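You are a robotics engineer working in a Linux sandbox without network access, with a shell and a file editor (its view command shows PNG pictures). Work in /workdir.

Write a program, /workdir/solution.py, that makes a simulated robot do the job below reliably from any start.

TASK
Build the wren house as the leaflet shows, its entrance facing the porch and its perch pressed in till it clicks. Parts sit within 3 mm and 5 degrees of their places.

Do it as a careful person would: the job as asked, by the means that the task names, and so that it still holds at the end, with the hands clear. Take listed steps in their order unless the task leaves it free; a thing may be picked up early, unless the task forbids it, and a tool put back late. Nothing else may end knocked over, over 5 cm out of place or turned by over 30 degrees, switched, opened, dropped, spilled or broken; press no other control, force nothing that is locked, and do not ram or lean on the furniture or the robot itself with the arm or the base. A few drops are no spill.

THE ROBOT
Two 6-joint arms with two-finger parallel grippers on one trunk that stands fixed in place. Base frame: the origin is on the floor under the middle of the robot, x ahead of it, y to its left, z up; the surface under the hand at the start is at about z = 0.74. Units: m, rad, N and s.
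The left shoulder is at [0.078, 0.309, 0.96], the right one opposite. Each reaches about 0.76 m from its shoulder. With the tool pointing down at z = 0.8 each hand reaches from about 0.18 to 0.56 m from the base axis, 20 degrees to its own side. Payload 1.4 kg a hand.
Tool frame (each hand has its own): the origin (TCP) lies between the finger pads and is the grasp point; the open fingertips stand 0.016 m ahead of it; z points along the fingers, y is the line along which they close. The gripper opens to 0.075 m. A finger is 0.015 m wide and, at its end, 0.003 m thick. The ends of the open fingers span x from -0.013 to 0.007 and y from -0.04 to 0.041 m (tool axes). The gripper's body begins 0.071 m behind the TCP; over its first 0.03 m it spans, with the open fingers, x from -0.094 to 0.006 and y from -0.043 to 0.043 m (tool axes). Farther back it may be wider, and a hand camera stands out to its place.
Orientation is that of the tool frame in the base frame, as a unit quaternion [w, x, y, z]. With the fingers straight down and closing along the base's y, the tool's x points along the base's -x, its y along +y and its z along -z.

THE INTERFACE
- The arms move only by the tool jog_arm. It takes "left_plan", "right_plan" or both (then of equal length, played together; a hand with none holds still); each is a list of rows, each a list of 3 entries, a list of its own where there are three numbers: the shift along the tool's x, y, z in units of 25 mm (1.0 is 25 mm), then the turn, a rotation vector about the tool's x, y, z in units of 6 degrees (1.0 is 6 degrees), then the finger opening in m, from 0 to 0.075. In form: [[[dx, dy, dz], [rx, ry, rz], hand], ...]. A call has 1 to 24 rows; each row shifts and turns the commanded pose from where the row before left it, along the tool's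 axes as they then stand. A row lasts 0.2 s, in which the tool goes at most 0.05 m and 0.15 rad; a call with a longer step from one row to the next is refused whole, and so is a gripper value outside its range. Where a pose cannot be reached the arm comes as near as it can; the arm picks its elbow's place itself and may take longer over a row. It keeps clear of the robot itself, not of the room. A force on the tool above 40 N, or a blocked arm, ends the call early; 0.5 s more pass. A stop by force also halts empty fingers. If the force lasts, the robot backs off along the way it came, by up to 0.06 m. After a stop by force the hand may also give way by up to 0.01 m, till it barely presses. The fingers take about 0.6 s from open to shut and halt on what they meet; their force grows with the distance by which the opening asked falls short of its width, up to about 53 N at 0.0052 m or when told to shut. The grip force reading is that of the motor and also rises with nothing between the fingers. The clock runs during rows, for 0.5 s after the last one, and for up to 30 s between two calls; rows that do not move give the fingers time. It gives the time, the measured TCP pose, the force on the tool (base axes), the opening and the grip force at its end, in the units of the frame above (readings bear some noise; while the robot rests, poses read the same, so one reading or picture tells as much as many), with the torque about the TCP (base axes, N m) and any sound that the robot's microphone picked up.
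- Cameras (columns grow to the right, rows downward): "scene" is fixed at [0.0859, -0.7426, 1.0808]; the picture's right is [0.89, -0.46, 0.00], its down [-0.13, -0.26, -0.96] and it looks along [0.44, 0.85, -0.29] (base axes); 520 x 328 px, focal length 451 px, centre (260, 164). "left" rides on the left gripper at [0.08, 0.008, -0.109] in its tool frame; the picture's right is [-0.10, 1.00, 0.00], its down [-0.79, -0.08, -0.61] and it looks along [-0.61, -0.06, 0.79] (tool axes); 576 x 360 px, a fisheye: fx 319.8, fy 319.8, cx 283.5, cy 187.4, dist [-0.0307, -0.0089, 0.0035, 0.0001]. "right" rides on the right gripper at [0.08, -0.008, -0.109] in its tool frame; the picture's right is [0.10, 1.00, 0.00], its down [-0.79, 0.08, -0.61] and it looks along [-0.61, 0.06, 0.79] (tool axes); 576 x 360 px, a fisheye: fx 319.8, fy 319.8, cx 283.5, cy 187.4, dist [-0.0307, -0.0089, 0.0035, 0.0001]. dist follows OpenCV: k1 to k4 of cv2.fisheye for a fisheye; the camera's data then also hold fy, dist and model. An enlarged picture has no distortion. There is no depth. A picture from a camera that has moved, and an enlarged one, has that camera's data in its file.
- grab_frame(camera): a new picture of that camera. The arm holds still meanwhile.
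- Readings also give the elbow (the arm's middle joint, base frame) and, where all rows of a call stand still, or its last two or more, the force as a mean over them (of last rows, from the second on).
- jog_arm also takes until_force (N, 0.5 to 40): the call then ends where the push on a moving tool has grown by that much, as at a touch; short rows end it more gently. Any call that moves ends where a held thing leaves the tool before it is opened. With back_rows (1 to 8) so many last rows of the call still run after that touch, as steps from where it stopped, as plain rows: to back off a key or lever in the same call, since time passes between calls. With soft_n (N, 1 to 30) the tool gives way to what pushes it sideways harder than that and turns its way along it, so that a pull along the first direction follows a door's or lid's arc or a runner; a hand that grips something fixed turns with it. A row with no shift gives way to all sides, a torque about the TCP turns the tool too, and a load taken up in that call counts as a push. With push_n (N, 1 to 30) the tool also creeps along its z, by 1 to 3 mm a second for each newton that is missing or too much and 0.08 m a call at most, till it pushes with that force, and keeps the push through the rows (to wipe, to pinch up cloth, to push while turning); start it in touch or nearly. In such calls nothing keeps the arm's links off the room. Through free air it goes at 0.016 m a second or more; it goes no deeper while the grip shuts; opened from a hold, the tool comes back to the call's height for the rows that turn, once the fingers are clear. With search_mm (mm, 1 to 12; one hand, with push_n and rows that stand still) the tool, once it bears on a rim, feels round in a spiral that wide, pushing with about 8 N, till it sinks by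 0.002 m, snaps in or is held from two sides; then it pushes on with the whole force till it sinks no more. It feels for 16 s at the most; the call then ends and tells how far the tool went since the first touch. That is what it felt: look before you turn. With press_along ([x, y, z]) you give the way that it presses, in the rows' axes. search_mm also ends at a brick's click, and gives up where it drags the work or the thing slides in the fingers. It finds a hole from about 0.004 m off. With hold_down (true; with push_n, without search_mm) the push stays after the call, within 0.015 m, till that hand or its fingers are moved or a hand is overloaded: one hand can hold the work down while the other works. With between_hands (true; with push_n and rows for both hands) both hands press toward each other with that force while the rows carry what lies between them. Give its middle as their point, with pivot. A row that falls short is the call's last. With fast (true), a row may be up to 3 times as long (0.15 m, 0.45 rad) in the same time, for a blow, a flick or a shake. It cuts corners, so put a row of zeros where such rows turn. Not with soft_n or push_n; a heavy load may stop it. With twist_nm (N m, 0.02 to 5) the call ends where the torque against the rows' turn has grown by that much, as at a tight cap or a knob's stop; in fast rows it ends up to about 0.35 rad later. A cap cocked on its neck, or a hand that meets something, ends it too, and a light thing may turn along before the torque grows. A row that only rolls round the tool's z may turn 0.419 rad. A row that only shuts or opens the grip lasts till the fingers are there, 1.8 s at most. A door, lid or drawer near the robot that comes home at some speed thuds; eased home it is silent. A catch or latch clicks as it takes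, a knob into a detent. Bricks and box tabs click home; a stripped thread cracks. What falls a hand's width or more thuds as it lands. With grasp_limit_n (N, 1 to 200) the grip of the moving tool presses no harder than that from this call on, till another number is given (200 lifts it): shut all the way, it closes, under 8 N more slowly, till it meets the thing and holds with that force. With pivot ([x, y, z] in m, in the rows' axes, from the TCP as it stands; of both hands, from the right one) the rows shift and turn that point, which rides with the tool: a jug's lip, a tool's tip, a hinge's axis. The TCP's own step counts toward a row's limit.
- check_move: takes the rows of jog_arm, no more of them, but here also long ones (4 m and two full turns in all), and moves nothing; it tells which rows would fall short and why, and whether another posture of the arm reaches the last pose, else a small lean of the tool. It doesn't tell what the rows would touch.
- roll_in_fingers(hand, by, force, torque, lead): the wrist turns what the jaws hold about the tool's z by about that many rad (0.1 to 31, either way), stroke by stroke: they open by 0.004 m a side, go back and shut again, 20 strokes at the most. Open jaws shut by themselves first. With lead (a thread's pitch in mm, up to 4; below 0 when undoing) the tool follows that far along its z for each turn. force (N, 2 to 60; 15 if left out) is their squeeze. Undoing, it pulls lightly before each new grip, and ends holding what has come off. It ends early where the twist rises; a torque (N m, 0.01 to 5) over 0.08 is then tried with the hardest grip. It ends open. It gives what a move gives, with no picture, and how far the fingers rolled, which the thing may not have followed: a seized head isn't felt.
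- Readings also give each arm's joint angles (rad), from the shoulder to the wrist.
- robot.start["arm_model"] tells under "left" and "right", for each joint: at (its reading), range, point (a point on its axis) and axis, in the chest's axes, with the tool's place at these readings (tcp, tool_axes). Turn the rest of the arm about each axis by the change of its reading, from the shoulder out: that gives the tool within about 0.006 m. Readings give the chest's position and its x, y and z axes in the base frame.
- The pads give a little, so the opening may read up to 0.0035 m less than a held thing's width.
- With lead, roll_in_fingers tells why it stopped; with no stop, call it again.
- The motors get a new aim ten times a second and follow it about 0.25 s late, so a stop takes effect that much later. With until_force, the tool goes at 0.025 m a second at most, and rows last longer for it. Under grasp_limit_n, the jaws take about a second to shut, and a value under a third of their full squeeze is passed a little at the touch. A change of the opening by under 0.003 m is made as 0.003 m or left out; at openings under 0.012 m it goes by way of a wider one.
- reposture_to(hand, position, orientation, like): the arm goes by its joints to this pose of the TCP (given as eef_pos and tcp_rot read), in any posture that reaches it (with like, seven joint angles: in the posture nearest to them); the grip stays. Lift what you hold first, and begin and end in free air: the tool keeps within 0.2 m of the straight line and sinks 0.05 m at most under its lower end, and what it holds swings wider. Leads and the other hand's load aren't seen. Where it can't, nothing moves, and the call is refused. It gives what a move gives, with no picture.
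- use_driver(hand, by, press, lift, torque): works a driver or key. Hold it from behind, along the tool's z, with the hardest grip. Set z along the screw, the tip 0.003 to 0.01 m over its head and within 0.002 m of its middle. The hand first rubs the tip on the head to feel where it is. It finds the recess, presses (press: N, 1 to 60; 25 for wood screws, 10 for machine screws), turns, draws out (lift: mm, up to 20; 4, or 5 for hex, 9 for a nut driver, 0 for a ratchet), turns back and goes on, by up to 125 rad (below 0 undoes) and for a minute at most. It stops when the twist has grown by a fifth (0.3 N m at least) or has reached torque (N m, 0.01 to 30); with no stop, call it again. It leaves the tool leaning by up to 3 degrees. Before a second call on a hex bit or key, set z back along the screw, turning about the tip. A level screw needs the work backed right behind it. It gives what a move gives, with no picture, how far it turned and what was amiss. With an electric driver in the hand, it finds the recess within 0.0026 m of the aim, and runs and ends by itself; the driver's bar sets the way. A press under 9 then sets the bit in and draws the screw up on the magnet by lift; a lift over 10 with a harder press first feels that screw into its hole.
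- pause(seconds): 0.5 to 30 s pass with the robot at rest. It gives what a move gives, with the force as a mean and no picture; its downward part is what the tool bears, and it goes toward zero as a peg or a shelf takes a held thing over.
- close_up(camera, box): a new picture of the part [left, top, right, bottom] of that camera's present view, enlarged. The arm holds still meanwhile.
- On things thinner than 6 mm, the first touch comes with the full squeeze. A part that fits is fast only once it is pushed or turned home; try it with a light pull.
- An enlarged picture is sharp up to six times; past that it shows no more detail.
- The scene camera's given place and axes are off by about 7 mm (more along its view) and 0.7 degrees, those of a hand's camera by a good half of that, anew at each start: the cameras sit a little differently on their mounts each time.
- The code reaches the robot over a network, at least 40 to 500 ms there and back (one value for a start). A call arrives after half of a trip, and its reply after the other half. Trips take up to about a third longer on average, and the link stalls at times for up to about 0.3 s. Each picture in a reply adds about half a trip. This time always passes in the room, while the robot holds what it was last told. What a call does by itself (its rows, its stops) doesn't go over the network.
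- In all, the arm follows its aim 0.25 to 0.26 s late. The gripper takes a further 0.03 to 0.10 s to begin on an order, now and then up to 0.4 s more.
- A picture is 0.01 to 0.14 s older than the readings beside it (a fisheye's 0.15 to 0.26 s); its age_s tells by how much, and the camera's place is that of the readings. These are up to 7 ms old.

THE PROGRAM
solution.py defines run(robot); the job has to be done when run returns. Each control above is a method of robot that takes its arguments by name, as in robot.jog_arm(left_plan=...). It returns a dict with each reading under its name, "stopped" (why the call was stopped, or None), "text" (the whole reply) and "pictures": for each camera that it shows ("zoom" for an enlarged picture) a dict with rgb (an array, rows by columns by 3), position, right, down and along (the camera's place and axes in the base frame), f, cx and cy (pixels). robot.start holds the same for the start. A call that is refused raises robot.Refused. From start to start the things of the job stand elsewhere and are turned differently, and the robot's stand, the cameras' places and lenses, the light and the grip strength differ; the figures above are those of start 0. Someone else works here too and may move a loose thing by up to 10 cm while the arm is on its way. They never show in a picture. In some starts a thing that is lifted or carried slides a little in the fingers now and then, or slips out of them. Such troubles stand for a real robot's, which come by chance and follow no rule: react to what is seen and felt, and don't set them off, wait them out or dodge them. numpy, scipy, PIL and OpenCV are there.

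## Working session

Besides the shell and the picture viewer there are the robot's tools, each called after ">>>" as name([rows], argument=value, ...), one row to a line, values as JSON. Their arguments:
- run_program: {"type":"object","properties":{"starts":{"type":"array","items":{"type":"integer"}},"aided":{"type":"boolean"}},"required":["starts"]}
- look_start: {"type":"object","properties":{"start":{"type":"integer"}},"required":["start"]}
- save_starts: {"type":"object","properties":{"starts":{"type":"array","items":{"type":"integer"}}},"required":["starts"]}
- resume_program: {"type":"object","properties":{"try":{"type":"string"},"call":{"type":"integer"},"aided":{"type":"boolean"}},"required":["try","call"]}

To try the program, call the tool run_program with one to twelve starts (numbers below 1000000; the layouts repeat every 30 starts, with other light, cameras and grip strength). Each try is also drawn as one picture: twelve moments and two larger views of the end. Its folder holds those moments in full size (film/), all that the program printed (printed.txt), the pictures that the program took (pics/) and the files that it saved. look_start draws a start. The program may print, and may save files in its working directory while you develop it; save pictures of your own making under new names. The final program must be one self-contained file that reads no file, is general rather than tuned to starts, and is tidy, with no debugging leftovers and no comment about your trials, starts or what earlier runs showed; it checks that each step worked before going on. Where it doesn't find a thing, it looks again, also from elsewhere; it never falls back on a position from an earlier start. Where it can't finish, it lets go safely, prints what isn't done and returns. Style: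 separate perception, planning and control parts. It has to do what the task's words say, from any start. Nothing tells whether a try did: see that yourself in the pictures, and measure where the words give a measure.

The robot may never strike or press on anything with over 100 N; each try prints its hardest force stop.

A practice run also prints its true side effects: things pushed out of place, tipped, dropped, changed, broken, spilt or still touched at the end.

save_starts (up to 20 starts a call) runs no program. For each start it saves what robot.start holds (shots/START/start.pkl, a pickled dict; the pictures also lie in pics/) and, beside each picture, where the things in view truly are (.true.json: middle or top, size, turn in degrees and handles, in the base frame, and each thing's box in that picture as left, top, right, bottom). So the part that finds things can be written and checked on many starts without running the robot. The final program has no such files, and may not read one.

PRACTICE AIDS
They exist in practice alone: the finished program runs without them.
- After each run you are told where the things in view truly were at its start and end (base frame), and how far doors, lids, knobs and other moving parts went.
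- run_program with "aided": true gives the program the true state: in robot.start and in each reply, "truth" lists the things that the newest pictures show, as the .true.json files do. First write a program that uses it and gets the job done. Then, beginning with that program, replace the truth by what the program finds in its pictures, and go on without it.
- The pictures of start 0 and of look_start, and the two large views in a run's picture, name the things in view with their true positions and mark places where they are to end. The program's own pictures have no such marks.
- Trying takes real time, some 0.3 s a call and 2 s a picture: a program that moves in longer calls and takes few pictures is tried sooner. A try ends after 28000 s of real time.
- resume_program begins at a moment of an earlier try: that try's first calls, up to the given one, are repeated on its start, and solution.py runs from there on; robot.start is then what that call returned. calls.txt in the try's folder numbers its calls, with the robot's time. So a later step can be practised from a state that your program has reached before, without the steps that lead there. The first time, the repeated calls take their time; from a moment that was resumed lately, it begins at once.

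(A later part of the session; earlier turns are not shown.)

```bash
cd /workdir/runs; sed -n '/LAY_FLOOR/,$p' 017_start61/log.txt | grep -v "WITHDRAW\|RELEASE\|FETCH" | sed 's/^ *//; s/  */ /g; s/ lag/ L/' | cut -c1-150
```

```text
15.8 #15 LAY_FLOOR 
15.8 #15 TAKE floor grip[-65.2 0. 4. 127.3 127.3 -0. ]
r p[ 244.5 -238.1 987. ] L[-0.3 -0.2 0.2 0. 0.1 0.1] F[-0.7 0. -0.6] gap 27.4 
r p[454.3 -79.9 797.1] L[ 0. 0.3 0.6 -0.2 -0.2 0.2] F[-2.4 -0.5 0.4] gap 27.4 
v009 sight floor ok 1.00/412 [ 0.4 -0.5 1.1 -0.1 -0.1 0. ]
r p[456.6 -78.8 767.9] L[-2.4 0.9 -1.1 0.3 -0.2 -0.3] F[0. 0.6 0.6] gap 27.4 
v010 sight floor ok 1.00/388 [-0.7 -0.1 -0.2 0. 0. -0. ]
r p[453.3 -80.6 759.9] L[ 1.2 -0. 1.9 0. 0.5 0. ] F[-1.1 1. 1.1] gap 27.4 
r p[453.7 -81.3 759. ] L[ 0.9 -0.8 2.8 0.2 -0.1 0.1] F[ 0.6 -0.4 -0.7] gap 27.4 
r p[455.4 -79.7 762.4] L[-1. 0.4 -0.6 -0.1 0. -0.3] F[0.5 0.1 0.4] gap 27.4 
r p[454.8 -80.5 761.2] L[-0.3 -0.2 0.5 0. -0.1 0. ] F[-0.6 0.8 -0.4] gap 27.4 
r p[454.4 -80.5 761. ] L[ 0.4 0.1 0.2 -0. -0. 0.2] F[2.3 0.8 0.1] gap 19.2 
r p[403.3 -22.8 761.5] L[-2.2 -1.7 0.4 0.2 -0.4 0.4] F[ 2.3 1.4 -0.5] gap 19.2 
r p[402.8 -23.3 760.9] L[ 0.7 0.2 0.6 -0.1 0.1 -0.3] F[ 2.5 2. -0.8] gap 27.4 
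r p[401.6 -24.3 796.1] L[ 1.5 0.6 0.8 -0.1 0.1 -0. ] F[ 0.8 1.3 -1.1] gap 27.4 
v011 sight floor ok 1.00/406 [-0.1 -0.1 0.7 0.5 -0.2 -0.1]
44.1 #29 TAKE plain gable grip[ 2.8 -0. 116. -178.5 0. 23.5]
r p[ 246.7 -412.3 1006.2] L[-1.7 -2.3 -1.1 0.4 0.3 -0.5] F[ 2.1 -0.2 0.7] gap 27.4 
l p[ 249.4 343.8 1001.3] L[-0.1 0.3 -0.2 -0. -0.2 -0.1] F[ 1.4 -0.1 1. ] gap 33.7 
l p[491. 240.3 946.2] L[ 1.4 0.7 -1.5 -0. -0.1 -0.1] F[-3.8 -0.2 -1.1] gap 33.7 
v012 sight rack ok 0.85/662 [-2. -3.5 0.5 -0.5 0.1 0.1]
l p[492.3 243.9 885.5] L[-1.4 -1.1 0.5 0.2 -0.1 0.1] F[-0.4 1. 1.2] gap 33.7 
v013 sight rack ok 0.88/491 [ 0.5 0.4 -0.1 -0. -0.1 -0.1]
l p[491.8 242.5 879.6] L[ 0.2 -0.5 1.2 -0.3 0.1 0. ] F[1. 0.2 0.4] gap 33.7 
l p[492.1 242.8 879.1] L[ 0. -0.8 1.8 -0.1 -0.1 0. ] F[ 0.3 0.6 -0.3] gap 33.7 
l p[490.4 242.2 881.3] L[ 0.2 0.8 -0.6 -0. 0.1 -0.1] F[ 2.5 -0.3 -0.3] gap 33.7 
l p[490.1 242.1 881.1] L[ 0.3 0.3 0.1 -0. 0. 0. ] F[ 2.8 -0.4 0.1] gap 9.2 
l p[489.9 241.9 915.9] L[ 0.4 0.1 1. -0.1 0. 0.1] F[ 1. 1. -1.7] gap 9.2 
61.6 #40 DELIVER plain gable
l p[319.6 -28.6 906.8] L[-0.4 1.1 -1.9 -0.1 -0.3 -0.2] F[ 1.8 -3.1 -1.3] gap 9.2 
v014 sight floor ok 1.00/219 [-1. 2.9 0.9 0.4 0.1 -0. ]
v014 sight plain gable ok 0.74/111 [-1.9 0. 0.5 0.4 0.4 -0.4]
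l p[317.6 -31.2 894.8] L[-0.6 -0.8 -0.6 -0.1 0.2 0. ] F[-0.6 1.4 0. ] gap 9.2 
v015 sight floor ok 0.94/245 [ 0.3 0.2 -0.3 0.1 -0.2 0. ]
v015 sight plain gable ok 0.69/104 [ 0. -0.2 0. -0.1 -0. -0. ]
l p[317.2 -30.3 889.1] L[ 0.9 -0.2 1.7 -0.1 -0.2 0.1] F[ 1.1 -2.1 -1.1] gap 9.2 
l p[317.6 -30.7 875.8] L[-0.8 -0.2 -2.7 0.2 -0.3 0.3] F[0.3 0.2 1.9] gap 9.2 {'until_force': 10} stopped in row 7 (left hand): the force on the tool c
l p[317.3 -30.7 875.5] L[ 0.4 -0.1 0.3 0. 0.1 0. ] F[ 0.1 -0.5 0.7] gap 23.3 
l p[317.2 -30.3 939.1] L[ 0.4 0.5 0.3 -0. 0.1 -0. ] F[ 0.4 -1.2 -0.2] gap 23.3 
74.1 #48 CHECK left plain gable 
v016 sight floor ok 1.00/215 [ 0.1 1.5 0.2 0.2 -0. -0.1]
v016 sight plain gable ok 0.90/161 [-0.5 2. -0.2 0.9 -0.1 -0.3]
74.1 #49 TAKE wall grip[ 2.8 -0. 83. -178.5 0. 23.5]
l p[279.3 276.7 896.5] L[ 0.6 -0.2 -0.1 0.1 0.1 -0.1] F[ 0.4 -0.8 1. ] gap 23.3 
l p[278.3 277. 896. ] L[-0.1 1. 0.5 0.2 -0.1 -0.4] F[ 1.1 -0.2 0.3] gap 34.4 
v017 sight rack ok 0.94/527 [-1.9 0. 0.7 0.1 0.2 0.1]
l p[279.7 279.8 855.6] L[-2. -0.5 -1.7 0. 0.2 -0.2] F[-0.9 0.3 0.5] gap 34.4 
v018 sight rack ok 0.99/472 [ 0.5 0.1 0.1 -0. 0. -0.1]
l p[279.2 278.9 847.2] L[-0.4 -0.3 1.4 -0.1 -0.4 0.2] F[ 0.1 -0.2 -0.4] gap 34.4 
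l p[278. 278.6 847.4] L[-0.1 0.9 1.1 -0.1 0.1 -0.1] F[ 0.9 -0.7 -0.3] gap 34.4 
l p[280.5 279.2 849.2] L[-1.5 -1.5 -0.5 0.2 -0.2 -0.1] F[-1. 0.6 0.7] gap 34.4 
l p[278.4 276.8 848.2] L[ 1.3 0.2 -0.2 0. 0.2 0.1] F[ 0.9 0.6 -0.2] gap 34.4 
l p[278.9 278.8 848.3] L[-0.6 0.1 0.2 0. -0.1 0.2] F[ 0.7 -0.5 -0.6] gap 34.4 
l p[279.1 279.5 848.6] L[-0.8 -0.1 -0.1 -0. -0.2 0. ] F[ 0.2 -0.4 -0.1] gap 9.2 
l p[279.4 279.5 883. ] L[ 0.4 -0.3 1.5 -0.1 0. 0. ] F[ 0.5 0. -0.7] gap 9.2 
89.9 #61 DELIVER wall
l p[308. 109.6 879.8] L[ 51.2 -34. -21.7 -3.9 4.4 -35.8] F[-1.6 1.3 -1.2] gap 9.2 
l p[309.3 44.6 871.7] L[ 0.1 0.4 0.8 -0.1 -0.1 -0. ] F[-1.6 1.4 -1.8] gap 9.2 
v019 sight floor ok 0.90/292 [-3.2 1.8 0.8 0.2 0.2 -0. ]
v019 sight wall ok 0.90/103 [-0.4 0.4 0.4 0.2 0. -0.3]
l p[304.9 40.9 860.6] L[ 1.5 -2.1 0.3 0.3 -0.1 0. ] F[0.8 0.2 0. ] gap 9.2 
v020 sight floor ok 0.89/283 [-0.4 -0.1 -0.1 -0. -0. 0. ]
v020 sight wall ok 0.91/104 [-0.1 -0. -0. -0. 0.1 0. ]
l p[303.3 37.8 857.1] L[ 0.5 -1.9 1. 0.3 0.1 -0.2] F[0. 0.2 0.1] gap 9.2 
l p[304.3 37.9 857.8] L[ 0.9 -1.1 0.2 -0.1 0.2 -0.2] F[ 0.3 -0.9 -0.3] gap 9.2 
l p[305.4 36.2 859.1] L[-0.3 0.7 -0.8 -0.1 -0.1 0.2] F[-1.4 0.8 -0.7] gap 9.2 
l p[306.2 36.5 858.6] L[ 0.4 1.3 -0.5 -0.1 0.2 -0.1] F[-0.7 0.2 0.8] gap 9.2 
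l p[305.1 35.8 858.3] L[-0.6 0.7 0.1 -0.1 0. 0.1] F[ 0.4 -1. -0.5] gap 9.2 
l p[303.4 36.5 841.7] L[-1.1 -1.2 -1.2 0.3 -0.1 -0. ] F[-1.9 1.4 5.5] gap 9.2 {'until_force': 10} 
l p[303.3 36.7 842.1] L[-0. -0.1 -0.4 -0.1 -0. 0. ] F[-0.1 0.5 0.1] gap 22.9 
l p[303. 37. 889.3] L[ 0.5 -0.7 0.8 0. 0. 0.1] F[ 0.1 -1.6 -0.3] gap 22.9 
109.8 #74 CHECK left wall 
v021 sight floor ok 0.92/327 [-0.5 1.7 0.9 0.2 0.1 -0.1]
v021 sight wall ok 0.98/109 [ 0.2 -0. 0.4 -0.1 -0.3 -0.3]
109.8 #75 TAKE wall grip[ 2.8 0. 82.7 -0. -165. -0. ]
l p[347.9 266.8 895.6] L[ 0.2 -0.5 0.7 -0.1 0.1 0.2] F[ 1.3 -0.7 0.6] gap 22.9 
l p[347.3 268. 895.9] L[ 1.1 -0.7 -0. 0. 0. -0.2] F[ 1.3 -0.5 0. ] gap 34.0 
v022 sight rack ok 0.86/375 [-1.1 -0.4 0.7 -0.1 0. 0.2]
l p[347.4 268.1 851.6] L[ 0.4 -0.7 1.7 0.2 0.4 0. ] F[-1.5 0.6 1. ] gap 34.0 
v023 sight rack ok 0.93/391 [-0.4 0. 0.1 -0. 0. 0.1]
l p[347.5 269. 847.9] L[ 1.7 -0.9 0.5 0.2 0.1 0. ] F[-0.1 -1.2 0.7] gap 34.0 
l p[348.3 267.5 847.1] L[ 0.2 0.1 0.9 0. -0.1 0. ] F[-0.4 0.2 0.5] gap 34.0 
l p[348.2 267.1 846.1] L[-0.7 0. 0.9 -0.2 -0.1 0. ] F[ 0.8 -0.5 0.5] gap 9.2 
l p[349.1 266.5 882.1] L[-0.5 1. -0.1 -0.2 -0.1 -0. ] F[ 0.5 0. -1.4] gap 9.2 
120.6 #84 DELIVER wall
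l p[394. 16.7 883.4] L[-13.7 12.8 -17.6 1.2 -3.3 14.1] F[-2.3 0.3 0.6] gap 9.2 
l p[397.8 -5.3 870.6] L[-0.5 -1.7 -0.8 0.5 -0.1 0. ] F[-0.7 0.6 -0.7] gap 9.2 
v024 sight floor ok 0.95/545 [-1.8 -0.4 0.3 0.1 0.4 0.1]
v024 sight wall ok 0.73/44 [ 0.2 -0.6 -0.4 -0.4 -0.4 -0.1]
l p[392.2 -10.2 859.5] L[-0.2 0.6 -0.1 0.2 0. 0.1] F[ 1. 0.8 -1.1] gap 9.2 
v025 sight floor ok 0.88/496 [-0.1 0.2 -0.1 0. 0. 0. ]
v025 sight wall ok 0.68/40 [-0.1 0.1 0. 0. -0. 0. ]
l p[391.6 -12.6 856.2] L[ 0. -0.3 0.1 -0.1 -0. -0.1] F[-2.2 1.7 -0.2] gap 9.2 
l p[391.9 -13. 839.9] L[ 0.5 -0.7 -1.5 0. -0.2 -0.1] F[0.8 0.4 6.3] gap 9.2 {'until_force': 10} 
l p[391.8 -12.9 840.2] L[ 0.1 0.1 -0.2 -0.1 -0. -0. ] F[-0.1 0.1 0. ] gap 22.9 
l p[391.3 -13.1 885.5] L[-0.3 0.5 2.8 -0.1 0.2 0.4] F[-1.4 1.6 -0.6] gap 22.9 
136.1 #93 CHECK left wall 
v026 sight floor ok 0.94/507 [-0.8 0.2 0.7 -0. 0.2 -0. ]
v026 sight wall ok 0.97/101 [ 0.7 -1.3 0.5 -0.7 -1.1 0.5]
136.1 #94 TAKE entrance gable grip[ 2.8 -0. 116. -178.5 0. 23.5]
l p[422.3 255.5 946.6] L[-0.7 0.2 -0.9 0.3 0.3 0. ] F[ 1.9 -0.1 1.1] gap 22.9 
l p[422. 256. 946.9] L[-0.5 0.4 -0.2 -0. -0.2 -0. ] F[ 2.1 -0.2 0.8] gap 34.0 
v027 sight rack ok 0.79/168 [ 0.3 -0.2 -0. -0. -0.1 -0. ]
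l p[421.7 255.3 886.6] L[-0.3 0.1 -0.6 0.1 -0.3 0. ] F[0. 0.8 0.7] gap 34.0 
v028 sight rack ok 0.87/174 [ 0. -0.4 -0.2 -0.1 -0. -0.1]
l p[422.6 255.3 879.9] L[-0. -0.8 1. -0.1 -0. 0.1] F[0.1 0.5 0.3] gap 34.0 
l p[423.1 255.5 879.2] L[-0. -0.5 0.7 -0. 0.3 -0.1] F[-1.2 -0.1 0.3] gap 9.2 
l p[422.3 256. 914.8] L[-0.3 0.8 0.5 -0.2 0. 0. ] F[-0.1 0.1 -1.9] gap 9.2 
146.4 #102 DELIVER entrance gable
l p[371.8 61.4 900.6] L[ 2.4 -0.9 2. -0.1 0.2 -0.1] F[ 1.2 -1.3 -0.4] gap 9.2 
v029 sight floor ok 0.70/304 [ 0.4 0.7 -0.4 0. -0.1 -0. ]
v029 sight entrance gable ok 0.70/85 [ 0.1 0.9 0.3 -0.2 -0.2 0.2]
l p[371.4 56. 892.5] L[-1. -0. -0.4 -0.2 -0.2 0.1] F[ 0.2 0.7 -0.4] gap 9.2 
v030 sight floor ok 0.73/283 [ 0.4 0.2 -0.2 -0. -0.1 -0. ]
v030 sight entrance gable ok 0.71/86 [-0.2 -0. -0. -0. 0.1 -0. ]
l p[368.7 54.8 888.2] L[ 0.9 -0.1 0.6 0.1 -0.2 0.3] F[ 0.5 0.6 -0.1] gap 9.2 
l p[369.5 54.9 872.8] L[-0.5 0.5 -1.8 -0.3 0.2 -0.1] F[-0.7 1. 6.3] gap 9.2 {'until_force': 10} 
l p[369.2 54.6 873.1] L[ 0. -0.4 -0.3 0.2 0. 0. ] F[-0.3 0.3 -0.3] gap 23.3 
l p[369. 54.7 933.7] L[ 0.9 0.3 3.1 -0.1 -0.4 -0.4] F[-0.9 0.6 -0.7] gap 23.3 
160.2 #110 CHECK left entrance gable 
v031 sight floor ok 0.75/291 [-0. 0.4 0.3 -0. 0. 0. ]
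v031 sight entrance gable ok 0.91/135 [-0.7 1.3 -0.6 0.6 -0.1 -0.1]
160.2 #111 TAKE roof panel grip[ -4. 0. 25.6 0. 180. 0. ]
l p[ 246.1 408.1 1006.8] L[-1. -1.6 -1.7 0. -0.2 0. ] F[ 0.6 -0.6 -0.3] gap 23.3 
r p[ 489.4 -349.8 806.9] L[-2.8 -0.7 -0.2 0.2 -0.3 0.1] F[-2.8 -0.3 0.7] gap 27.4 
r p[ 490. -349.9 806.9] L[-0.2 -0.6 -0. -0.1 0. -0.3] F[-2.6 0.2 0.3] gap 34.0 
v032 sight roof panel ok 0.95/242 [-4.3 1.8 0.9 0.1 0.5 -0.1]
r p[ 485.7 -354.9 778.6] L[ 1.8 -0.3 1.2 -0.1 0.3 0.2] F[-0.8 0.7 -0.2] gap 34.0 
v033 sight roof panel ok 0.95/230 [ 0.1 0.1 0.5 -0.1 0. 0. ]
r p[ 484.9 -354. 774.7] L[ 1.5 0.8 0.1 -0. 0.3 0. ] F[ 1.4 -0.8 3.9] gap 34.0 
r p[ 484.9 -354. 774.8] L[ 1.6 0.9 0. -0.1 0.4 0. ] F[ 0.9 -0.7 4.1] gap 34.0 
r p[ 486.2 -352.4 774.6] L[-0.5 0.3 0.2 -0.2 -0.2 0. ] F[-0.8 -1. 2.9] gap 34.0 
r p[ 487. -353. 774.8] L[ 0.2 -1. -0.2 0.6 0.1 0.2] F[ 1.2 -0.4 5.2] gap 12.9 
r p[ 488.5 -351. 791.5] L[-2.5 -0.5 3.4 -0.1 -0.7 0.1] F[-0.1 -0.4 -0.6] gap 12.9 
175.6 #122 DELIVER roof panel
r p[352.6 13.4 969.2] L[-104.9 6.9 -7. -2.9 6.9 -27.8] F[1.6 2. 0. ] gap 12.9 
r p[276.3 47.9 904.2] L[ 0.5 -2. -1.1 -0.5 0.7 0.2] F[-0.6 -1.9 -0.8] gap 12.9 
v034 sight floor ok 0.98/221 [-1.3 -0.7 0.9 -0.2 0.1 0. ]
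v034 sight roof panel ok 0.95/207 [ 1. -1.1 -0.6 -0. -0.3 -0. ]
r p[282.1 48.4 895.2] L[ 0.6 0.2 -1.5 -0. -0. -0.2] F[-1.2 -1.7 0.2] gap 12.9 
v035 sight floor ok 0.98/198 [ 0.2 0.8 -0.2 0.1 -0.1 -0. ]
v035 sight roof panel ok 0.94/205 [ 0. -0. -0. 0. 0. 0.]
r p[283.4 46.9 893.3] L[ 0.1 -0.4 -1.8 0.1 -0.1 -0. ] F[ 0.3 0. -0.8] gap 12.9 
r p[289.8 42.9 880.8] L[ 1. -0.5 -3.3 0.1 -0. 0.2] F[-0.8 -1.4 -0.2] gap 12.9 {'until_force': 10} stopped in row 8 (right hand): the force on the tool
r p[290.4 42.8 880.7] L[-0.3 0.2 0.5 0. 0. 0.1] F[-0.3 0.1 0.3] gap 27.0 
r p[290.7 43.2 919.2] L[ 0.8 0.6 1.2 0. -0. -0.1] F[-0.4 -0.8 -0.4] gap 27.0 
192.3 #131 CHECK right roof panel 
v036 sight floor ok 0.77/164 [ 0.1 0.6 -0.1 0.1 -0.1 -0. ]
v036 sight roof panel ok 0.90/257 [ 0.6 -0.5 0.8 0.1 2.5 0. ]
192.3 #132 TAKE roof panel grip[ 0.5 0. 26.3 0. -156. 0. ]
r p[ 454.2 -223.8 806.3] L[ 0.1 1.8 1.1 -0. -0.3 0.3] F[-3.2 -0.8 0.1] gap 27.0 
r p[ 454.4 -223.7 806.3] L[ 0.1 1.7 1. -0. -0.3 0.3] F[-1.9 -0.9 0.2] gap 27.0 
r p[ 454. -224. 805.7] L[ 0. 0.4 0.7 -0.1 0.1 -0.3] F[-0.1 -0.1 0.4] gap 34.0 
v037 sight roof panel ok 1.00/208 [ 1. 1.9 -0.1 0.3 0. 0.1]
r p[ 456.2 -222.7 779.7] L[-0.3 -0.5 0.4 0.2 0.1 0.3] F[-0.7 -0.3 1. ] gap 34.0 
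v038 sight roof panel ok 1.00/207 [-0.4 0.2 -0.2 0.1 0. -0. ]
r p[ 456.9 -222.2 776.3] L[-0.1 -1. -1.3 0.2 -0.1 -0.1] F[-2.8 -1.4 2.1] gap 34.0 
r p[ 456.6 -223.4 776.1] L[ 0.8 -0.8 -0.6 0.2 0.1 0.1] F[-1.5 0.1 2.9] gap 34.0 
r p[ 456.9 -224.2 776.1] L[ 0.8 -0.3 0.4 0.1 0.4 0. ] F[-0.8 -0. 3. ] gap 12.9 
r p[ 456.8 -224.1 793.7] L[-1.1 0. 2.1 -0. -0. 0. ] F[ 1.4 0.2 -1.1] gap 12.9 
206.2 #142 DELIVER roof panel
r p[413.8 -28.2 906.8] L[ 0.1 -0.4 -1.6 0.1 -0.3 -0.2] F[-0.3 -0.8 -2.7] gap 12.9 
v039 sight floor ok 0.93/267 [ 1.3 -1.2 0.4 -0.3 -0.2 0.1]
v039 sight roof panel ok 0.97/175 [-0.2 -1.3 -0.1 -0.1 0. 0. ]
r p[407.1 -24.9 895.9] L[-0.7 -0.7 0.9 0.1 0.1 0.2] F[ 2.7 2.2 -0.5] gap 12.9 
v040 sight floor ok 0.92/294 [ 0.5 -0.8 0.1 -0.3 -0.1 0.1]
v040 sight roof panel ok 0.97/176 [-0. -0.1 -0. 0.1 -0. -0. ]
r p[406.4 -24.9 895. ] L[ 0. -0.6 -0.9 0.1 0.1 -0.1] F[ 0.9 0.8 -0.6] gap 12.9 
r p[405.3 -24.7 893.7] L[-0.7 -0.3 0.6 0.1 -0.2 0. ] F[ 0.4 0.4 -0.3] gap 12.9 
r p[399.8 -21. 882.8] L[ 1.5 -0.6 -2.1 0.3 0.5 -0. ] F[3.1 0.2 2.7] gap 12.9 {'until_force': 10} 
r p[399.9 -20.9 883. ] L[ 0. -0.1 -0.2 0. 0. -0. ] F[0.9 0.2 0.2] gap 27.0 
r p[399.2 -21.1 921.4] L[-0.1 0.8 1.7 -0.2 -0.1 0. ] F[ 1. 0.9 -1.9] gap 27.0 
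218.6 #151 CHECK right roof panel 
v041 sight floor ok 0.93/364 [ 0.4 -0.3 0. -0.1 0.1 0.1]
v041 sight roof panel ok 1.00/205 [-0.7 0.4 1. 0. -0.2 -0.2]
218.6 #152 TAKE ridge beam grip[ -0. -2.3 25.9 -121. 121. 12.7]
r p[ 297.6 -235.7 807.8] L[-2.9 2.1 -0.2 0.2 -0.4 0. ] F[ 1.5 -0.5 0.5] gap 27.0 
r p[ 298.5 -235.4 808.3] L[-0.5 -0.9 -0.4 0.1 -0. 0.3] F[0. 0.3 0.2] gap 64.0 
v042 sight ridge beam ok 1.00/150 [-0.1 1. 0.6 0. -0. -0.2]
r p[ 299.4 -239.7 779.6] L[ 1.2 -0.4 0.2 0.2 0.1 0.1] F[-0.7 0.4 0.8] gap 64.0 
v043 sight ridge beam ok 0.91/184 [ 0.3 0. -0.3 -0.1 0. 0. ]
r p[ 298.6 -238.8 775.4] L[ 0.1 0.4 -0.5 -0.1 -0.3 0.5] F[-0.8 -0.4 1.8] gap 64.0 
r p[ 298.7 -237.2 774.7] L[-1.3 0. 1.1 -0.1 0.1 -0.2] F[-0.2 -0.2 0.3] gap 45.1 
r p[ 299.4 -236.9 798.8] L[-0.4 -0.7 -0.1 -0.1 0. -0.1] F[ 0.1 -0.3 -1.9] gap 45.1 
228.9 #160 DELIVER ridge beam
r p[346.8 9.7 939.7] L[-1. -0.8 0.2 0.3 -0.3 -0.4] F[-1.5 -1.8 -1.2] gap 45.1 
v044 sight floor ok 0.80/221 [-1.2 0.6 0.5 -0. 0.1 0. ]
v044 sight ridge beam ok 0.99/136 [-0.3 0.8 0.2 -0.1 -0.1 -0.1]
r p[344.8 7.1 927.5] L[ 1.4 -0.1 0.7 -0.1 0.3 0. ] F[ 0.2 1.8 -0.1] gap 45.1 
v045 sight floor ok 0.70/186 [ 0.7 -0.3 0.2 -0.1 -0.1 0. ]
v045 sight ridge beam ok 1.00/138 [ 0. 0.1 -0.1 0. -0.1 -0. ]
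r p[345.8 8.6 926.5] L[-0.8 -0.2 -0.7 0.2 -0. 0.4] F[ 0.7 0.1 -0.1] gap 45.1 
r p[345.2 7.8 925. ] L[ 0.4 -0.1 0.5 0.1 0. -0.1] F[1.1 0.6 0. ] gap 45.1 
r p[344.6 8.2 922.3] L[ -2.9 0.7 -14.5 -0.1 -0.3 -0.2] F[-2.2 -3.1 -0.1] gap 45.1 {'until_force': 10} stopped in row 3 (right hand): the force on the 
r p[345.2 8.3 928.2] L[0.2 0.2 1.4 0.1 0.2 0.4] F[-1.4 -1.6 -0.7] gap 45.1 
!! the ridge beam did not go in, by 13 mm
239.7 #168 DELIVER ridge beam
r p[345.2 8.8 941.4] L[-0.9 0.5 -1.7 -0.1 0.2 0.2] F[-1.2 -1.5 -1.7] gap 45.1 
v046 sight floor ok 0.76/201 [ 0.4 -0.5 0.5 -0.1 -0. 0.1]
v046 sight ridge beam ok 0.99/137 [ 0. -0.1 0.1 -0.5 -0.1 0. ]
r p[344.9 5.8 925.1] L[ 2.9 -0.9 2.9 -0. 0.5 -0.1] F[ 1.9 1.4 -1.1] gap 45.1 
v047 sight floor ok 0.69/185 [-0.5 1. 1. 0.1 0. -0.4]
v047 sight ridge beam ok 0.99/137 [ 0. 0. -0. -0. -0. 0.]
r p[346.9 9.1 927.7] L[-2.2 -0.8 -1.6 0.1 -0.3 -0.1] F[ 0.2 0.5 -1.6] gap 45.1 
r p[344.9 8.8 926.7] L[-0.7 0.7 -0.9 -0.3 -0.2 -0. ] F[0.8 1.6 0. ] gap 45.1 
r p[345.5 8.6 925.7] L[-0.6 0.1 0.1 0.2 0. 0.3] F[-0.9 -2.1 -0.4] gap 45.1 
r p[345. 8.3 908.3] L[-0.3 0.3 -0.4 0.1 0.1 0.1] F[2.8 1.2 6.3] gap 45.1 {'until_force': 10} 
r p[345.1 8.3 908.5] L[-0.2 -0.1 -0.2 0. 0. 0. ] F[-0. 0.1 -0. ] gap 58.8 
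r p[343.6 7.1 939.4] L[ 2. 0.8 1. -0.2 -0.3 -0.3] F[-0.2 -0.8 -1.4] gap 58.8 
251.3 #178 CHECK right ridge beam 
v048 sight floor ok 0.74/230 [ 0.7 -0.3 0.4 -0.1 -0.1 -0. ]
v048 sight ridge beam ok 0.97/143 [-0.5 0.1 -1.1 -0.2 -0.2 -0.2]
251.3 #179 TAKE perch grip[-17. 0. 11.6 0. 180. 0. ]
r p[344.1 7.6 940.9] L[-1.5 -0.3 -1.2 0. -0.2 -0. ] F[-0.5 -0.6 -0.7] gap 25.9 
r p[ 351.6 -278.2 800.5] L[-2.8 -0.2 -1.3 0.2 -0.2 -0.1] F[ 0.8 -0.3 0.7] gap 25.9 
v049 sight perch ok 1.00/135 [ 1.8 2.2 0.2 0.2 -0.1 0.3]
r p[ 347.5 -276.2 771.3] L[ 2.4 -0.9 0.3 -0. 0.3 -0.1] F[-1. 0.9 1. ] gap 25.9 
v050 sight perch ok 0.99/133 [-0. 0.4 -0.2 0. 0. -0. ]
r p[ 349.7 -277. 766.4] L[-0. -0.7 0.1 0.3 -0.1 0.2] F[-0.6 -1.1 0.8] gap 25.9 
r p[ 348.9 -277.7 766.2] L[ 0.4 -1. 0.2 0.2 -0. -0.2] F[ 0.5 -0.5 2.7] gap 10.7 
r p[ 349.3 -277.4 786.1] L[-0.1 0.3 0.1 -0. 0. 0.2] F[ 0.1 0.6 -0.3] gap 10.7 
263.2 #187 DELIVER perch
263.2 #187 LAY_DOWN perch
v051 sight perch ok 0.89/71 [ 1.7 -1.5 1.8 -0.6 -1.8 0.5]
!! the perch can be laid down nowhere
263.2 #188 DELIVER perch
263.2 #188 LAY_DOWN perch
v052 sight perch ok 0.91/73 [-0. -0. 0.2 -0. -0.1 0. ]
!! the perch can be laid down nowhere
263.2 #189 DELIVER perch
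263.2 #189 LAY_DOWN perch
v053 sight perch ok 0.90/72 [-0.1 -0. 0.1 -0. 0.1 0. ]
!! the perch can be laid down nowhere
263.2 #190 DELIVER perch
263.2 #190 LAY_DOWN perch
v054 sight perch ok 0.91/73 [-0.1 -0. 0.1 -0. 0.1 0. ]
!! the perch can be laid down nowhere
263.2 #191 DELIVER perch
263.2 #191 LAY_DOWN perch
v055 sight perch ok 0.90/72 [-0.1 -0. 0.1 -0. 0.1 0. ]
!! the perch can be laid down nowhere
l p[ 246.1 408. 1006.8] L[-0. 0. 0. -0. -0. 0.] F[-0.3 0. -0.1] gap 23.3 
r p[ 349.5 -277.3 786.4] L[-0. 0. -0. 0. 0. 0.] F[ 0.1 -0.3 -0.9] gap 10.7 
r p[ 243.3 -408.7 1004.3] L[ 2.1 1.2 0.8 -0.2 -0.2 0.1] F[-0.1 -0.1 -1.2] gap 10.7 
errors {'left': array([-0.7, -0.3, 0.7, 0. , 0.5, -1. , 0. , 0. , 0.1, 1.2, 1.8, 0. ]), 'right': array([ 1. , 1. , -0.7, -0.5, 0.8, -1.5, 0. , -0. , -
```

```bash
cd /workdir; ls; ls runs | tail -20; wc -l src/*.py dev/*.py
```

```text
dev
mont.py
pics
runs
shots
solution.py
src
start0
012_start39
012_start40
012_start47
012_start49
012_start52
012_start56
012_start57
012_start58
013_start60
013_start61
013_start62
014_start61
014_start73
014_start88
015_start61
015_start73
016_start61
016_start73
017_start61
017_start73
   110 src/a_geometry.py
   254 src/b_parts.py
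     6 src/build.py
   318 src/c_vision.py
   354 src/d_scene.py
   200 src/e_reach.py
   380 src/f_plan.py
   173 src/g_control.py
   283 src/h_job.py
    12 dev/an1.py
    29 dev/an2.py
    17 dev/an3.py
    29 dev/an4.py
    58 dev/calib.py
    19 dev/calib2.py
    18 dev/dbg.py
    13 dev/draw.py
    28 dev/exp1.py
    46 dev/explore.py
    25 dev/fing.py
    51 dev/fing2.py
    87 dev/hooks.py
    23 dev/kerr.py
    32 dev/kerr2.py
   120 dev/kin.py
     8 dev/m.py
    31 dev/mock.py
    35 dev/parts0.py
    11 dev/plot.py
    21 dev/rp.py
   109 dev/shapes.py
    18 dev/snaps.py
    71 dev/study.py
    17 dev/t1.py
    19 dev/t_lag.py
    15 dev/t_p2.py
    13 dev/t_perch.py
    43 dev/t_plan.py
    39 dev/t_stock.py
    52 dev/t_survey.py
    49 dev/t_survey2.py
    50 dev/t_survey3.py
   241 dev/vis.py
  3527 total
```

```bash
cd /workdir/src; cat h_job.py
```

```text
from g_control import *

# ======================================================================================================================
# The job
# ======================================================================================================================


def overview(x, y, z, heading):
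    return shift(x, y, z) @ turn("z", heading) @ DOWN


OVERVIEWS = {"right": [overview(330, -40, 955, 42), overview(415, -220, 960, 10), overview(235, -240, 980, 0)],
             "left": [overview(345, 130, 980, -28), overview(395, 340, 980, 0), overview(250, 340, 995, 0)]}
FINGERTIPS = np.array([(0, -15, 16), (0, 15, 16)]) * MM


class Builder:
    """Builds the house step by step, and looks after each step whether it worked."""

    def __init__(self, robot):
        self.control = Control(robot)
        self.scene = self.control.scene
        self.planner = Planner(self.scene)
        self.site, self.place, self.attempts = None, None, 0

    # ---- moving and looking

    def go(self, hand, tool):
        self.control.follow(hand, self.planner.route(hand, tool))

    def park(self, hand):
        if travel(self.scene.tool(hand), PARKING[hand]) > 0.08:
            self.go(hand, PARKING[hand])

    def withdraw(self, hand, ways=None):
        scene = self.scene
        self.control.move(hand, self.planner.way_out(hand, scene.tool(hand), scene.gap[hand], ways, scene.load(hand))[0])

    def views(self, hand, *things):
        """A whole picture of a hand's camera, or an enlarged one where that holds all of the things."""
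        points = np.vstack([apply(self.scene.where(thing), thing.shape.skin) for thing in things])
        return [self.control.look(hand, self.control.box_round(hand, points))]

    def see(self, hand, thing, views=None, twins=False):
        """Measures a thing that should be in view."""
        root = self.scene.root(thing)
        if self.scene.sight(views or self.views(hand, root, thing), thing, twins=twins) is None:
            self.scene.lose(root)
            raise Setback(f"the {root.shape.name} is not where it was")

    def survey(self):
        views = []
        self.park("left")
        for hand, tools in OVERVIEWS.items():
            self.control.fingers(hand, OPEN)
            measured = False
            for tool in tools:
                self.go(hand, tool)
                views.append(self.control.look(hand))
                measured = measured or self.scene.find_fingers(self.control.look(hand, FINGER_BOX))
        self.scene.take_stock(views)

    def find(self, thing):
        """Searches for a thing: round its last place, if it had one, and then all over the bench."""
        scene, stations = self.scene, []
        hands = sorted(HANDS, key=lambda hand: scene.load(hand) is not None)
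        if thing.local is not None:
            point = np.r_[scene.where(thing)[:2, 3], BENCH * MM]
            near = min(hands, key=lambda hand: np.linalg.norm(scene.tool(hand)[:3, 3] - point))
            stations += [(near, None)] + [(near, tool) for tool in self.planner.viewpoints(near, point, 0.33)[:3]]
        stations += [(hand, tool) for hand in hands for tool in OVERVIEWS[hand]]
        for hand, tool in stations:
            try:
                if tool is not None:
                    self.park(OTHER[hand])
                    self.go(hand, tool)
                    if scene.load(hand) is None:
                        self.control.fingers(hand, OPEN)
            except Setback:
                continue
            views = [self.control.look(hand)]
            for other in (scene.house, scene.rack, scene.tray):
                scene.sight(views, other)
            if scene.search(views, thing, RESTS[thing.shape]):
                return
        raise Setback(f"the {thing.shape.name} is not to be found")

    # ---- taking and letting go

    def take(self, thing, grip):
        """Shuts the fingers on a thing."""
        scene, control, hand = self.scene, self.control, grip.hand

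        def miss():
            return np.abs(apply(scene.tool(hand), FINGERTIPS) - apply(scene.where(thing) @ grip.tool, FINGERTIPS)).max()

        self.park(OTHER[hand])
        planned = scene.where(thing) @ grip.tool
        hover = self.planner.way_out(hand, planned, grip.opening)[0]
        if scene.gap[hand] > grip.opening:
            control.fingers(hand, grip.opening)
        self.go(hand, hover)
        control.fingers(hand, grip.opening)
        self.see(hand, thing, twins=True)
        tool = scene.where(thing) @ grip.tool
        if travel(planned, tool) > 0.025 or np.linalg.norm((tool - planned)[:3, 3]) > 0.012:
            raise Setback(f"the {thing.shape.name} lies otherwise than it seemed")
        hover = tool @ inv(planned) @ hover
        control.move(hand, hover, pose(tool[:3, :3], tool[:3, 3] + 0.005 * unit((hover - tool)[:3, 3])), step=0.01)
        self.see(hand, thing)
        control.settle(hand, scene.where(thing) @ grip.tool, miss, 0.001)
        control.fingers(hand, SHUT)
        if not -0.0035 < scene.gap[hand] - grip.width < 0.002:
            control.fingers(hand, grip.opening)
            control.move(hand, hover)
            raise Setback(f"the fingers missed the {thing.shape.name}")
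        scene.grasp(thing, hand)

    def release(self, thing, opening=None):
        scene, hand = self.scene, thing.on
        T = scene.where(thing)
        scene.put(thing, None, T, doubt(2, 2))
        self.control.fingers(hand, opening or let_go(scene.gap[hand]))

    def see_load(self, hand, views):
        load = self.scene.load(hand)
        self.scene.loosen(load, carry_over(load.local) @ doubt((1, 0.2, 1), (0.3, 1.5, 0.3)) @ carry_over(load.local).T)
        if self.scene.sight(views, load) is None:
            raise Setback(f"the {load.shape.name} is not seen in the hand")

    # ---- the steps

    def lay_floor(self):
        """Slides the floor to where the hands can build on it."""
        scene, house = self.scene, self.scene.house
        for site in self.planner.sites()[:12]:
            if site is None:
                self.site = scene.where(house)
                return
            try:
                grip, path = self.planner.slide(site)
            except Setback:
                continue
            self.take(house, grip)
            self.control.move(grip.hand, *(shift(z=0.5) @ path @ inv(house.local))[::-3][::-1], step=0.02)
            self.release(house, grip.opening)
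            self.withdraw(grip.hand, [(0, 0, 1)])
            self.see(grip.hand, house)
            if max(apart(scene.where(house), site)) < 8:
                self.site = scene.where(house)
            return
        raise Setback("the floor can be brought nowhere to build on")

    def fetch(self, shape):
        part, self.place, grip = self.planner.errand(shape)
        self.take(part, grip)
        self.withdraw(grip.hand, [(0, 0, 1)])

    def lay_down(self, part):
        """Lays a part where it can be taken with a better grip."""
        scene, hand = self.scene, part.on
        self.see_load(hand, self.views(hand, part))
        T = self.planner.stopover(part, self.planner.place_costs(part, self.place), hand, inv(part.local), scene.gap[hand])
        if T is None:
            raise Setback(f"the {part.shape.name} can be laid down nowhere")
        self.go(hand, LIFT @ T @ inv(part.local))
        views = [self.control.look(hand)]
        for thing in (scene.tray, scene.house):
            scene.sight(views, thing)
        self.control.move(hand, shift(z=6) @ T @ inv(part.local))
        self.control.move(hand, shift(z=-1.5) @ T @ inv(part.local), step=0.002)
        self.release(part)
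        self.withdraw(hand)

    def deliver(self, part):
        """Puts a held part into its place."""
        scene, control, hand, shape = self.scene, self.control, part.on, part.shape
        seat = self.planner.seat(part, self.place)
        if seat is None:
            return self.lay_down(part)
        way, guided, leads = np.array(WAYS[shape][0]), WAYS[shape][1], np.array(WAYS[shape][2]) * MM

        def tool(out, aside=SAME):
            return scene.where(scene.house) @ aside @ seat @ drawn_out(shape, out) @ inv(part.local)

        def offsets():
            return apply(inv(scene.where(scene.house) @ seat) @ scene.where(part), leads) - leads

        def miss():
            return np.linalg.norm(np.cross(offsets(), way), axis=1).max()

        def see_both():
            views = [control.look(hand)]
            self.see(hand, scene.house, views)
            self.see_load(hand, views if shape is not PERCH else self.views(hand, part))

        aside = ASIDE.get(shape, SAME)
        if shape is PERCH:
            self.back_house(hand, tool(0))
        self.go(hand, tool(guided + HOVER, aside))
        see_both()
        if travel(scene.tool(hand), tool(guided + HOVER, aside)) > 0.03:
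            return
        control.move(hand, tool(guided + 10, aside), tool(guided + 5, twist(twist_of(aside) / 4)))
        see_both()
        control.settle(hand, tool(guided + 2), miss, 0.0008)
        control.move(hand, tool(-2), step=0.003, until_force=10)
        if shape is PERCH:
            self.press_perch(hand, offsets)
        left = -(offsets() @ way).min()
        if left > 0.0025:
            control.move(hand, tool(guided + 6))
            raise Setback(f"the {shape.name} did not go in, by {left / MM:.0f} mm")
        self.release(part)
        self.withdraw(hand)
        self.check(hand, part, seat)

    def back_house(self, hand, tool):
        scene, backer = self.scene, OTHER[hand]
        self.control.fingers(backer, SHUT)
        backing = self.planner.backing(hand, tool)
        self.go(backer, scene.where(scene.house) @ shift(y=25) @ backing)
        scene.sight([self.control.look(backer)], scene.house)
        self.control.move(backer, scene.where(scene.house) @ shift(y=4) @ backing)
        self.control.move(backer, scene.where(scene.house) @ shift(y=-1) @ backing, step=0.002)

    def press_perch(self, hand, offsets):
        scene, control = self.scene, self.control
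        along, pressed, control.clicked = scene.where(scene.house)[:3, 1], 0, False
        while not control.clicked and pressed < 10:
            pressed += 1
            if not control.nudge({hand: 0.002 * along, OTHER[hand]: -0.002 * along}):
                break
        control.nudge({hand: -0.0015 * pressed * along, OTHER[hand]: 0.0015 * pressed * along})

    def check(self, hand, part, seat):
        scene = self.scene
        scene.put(part, None, scene.where(scene.house) @ seat, doubt(3, 3))
        views = [self.control.look(hand)]
        self.see(hand, scene.house, views)
        self.see(hand, part, views)
        mm, degrees = min((apart(scene.where(scene.house) @ seat @ like, scene.where(part)) for like in LIKE_TURNS[part.shape]), key=sum)
        if mm > 2.5 or degrees > 4 and part.shape is not PERCH:
            raise Setback(f"the {part.shape.name} sits {mm:.1f} mm and {degrees:.1f} degrees off its place")
        scene.attach(part, seat)

    def left_to_do(self):
        left = list(LEAFLET_ORDER)
        for part in self.scene.parts:
            if part.on is self.scene.house:
                left.remove(part.shape)
        return left

    def step(self):
        scene, shape = self.scene, self.left_to_do()[0]
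        needed = [scene.house, scene.rack] + [part for part in scene.parts if part.shape is shape]
        missing = [thing for thing in needed if thing.missing]
        held = [part for part in scene.parts if part.held]
        if missing:
            self.find(missing[0])
        elif held:
            self.deliver(held[0])
        elif self.site is None:
            self.lay_floor()
        else:
            self.fetch(shape)

    def build(self):
        self.survey()
        setbacks = 0
        while self.left_to_do() and setbacks < 6:
            try:
                self.step()
            except Setback as setback:
                print(setback)
                setbacks += 1
        for hand in HANDS:
            self.withdraw(hand)
            self.park(hand)


def run(robot):
    Builder(robot).build()
```

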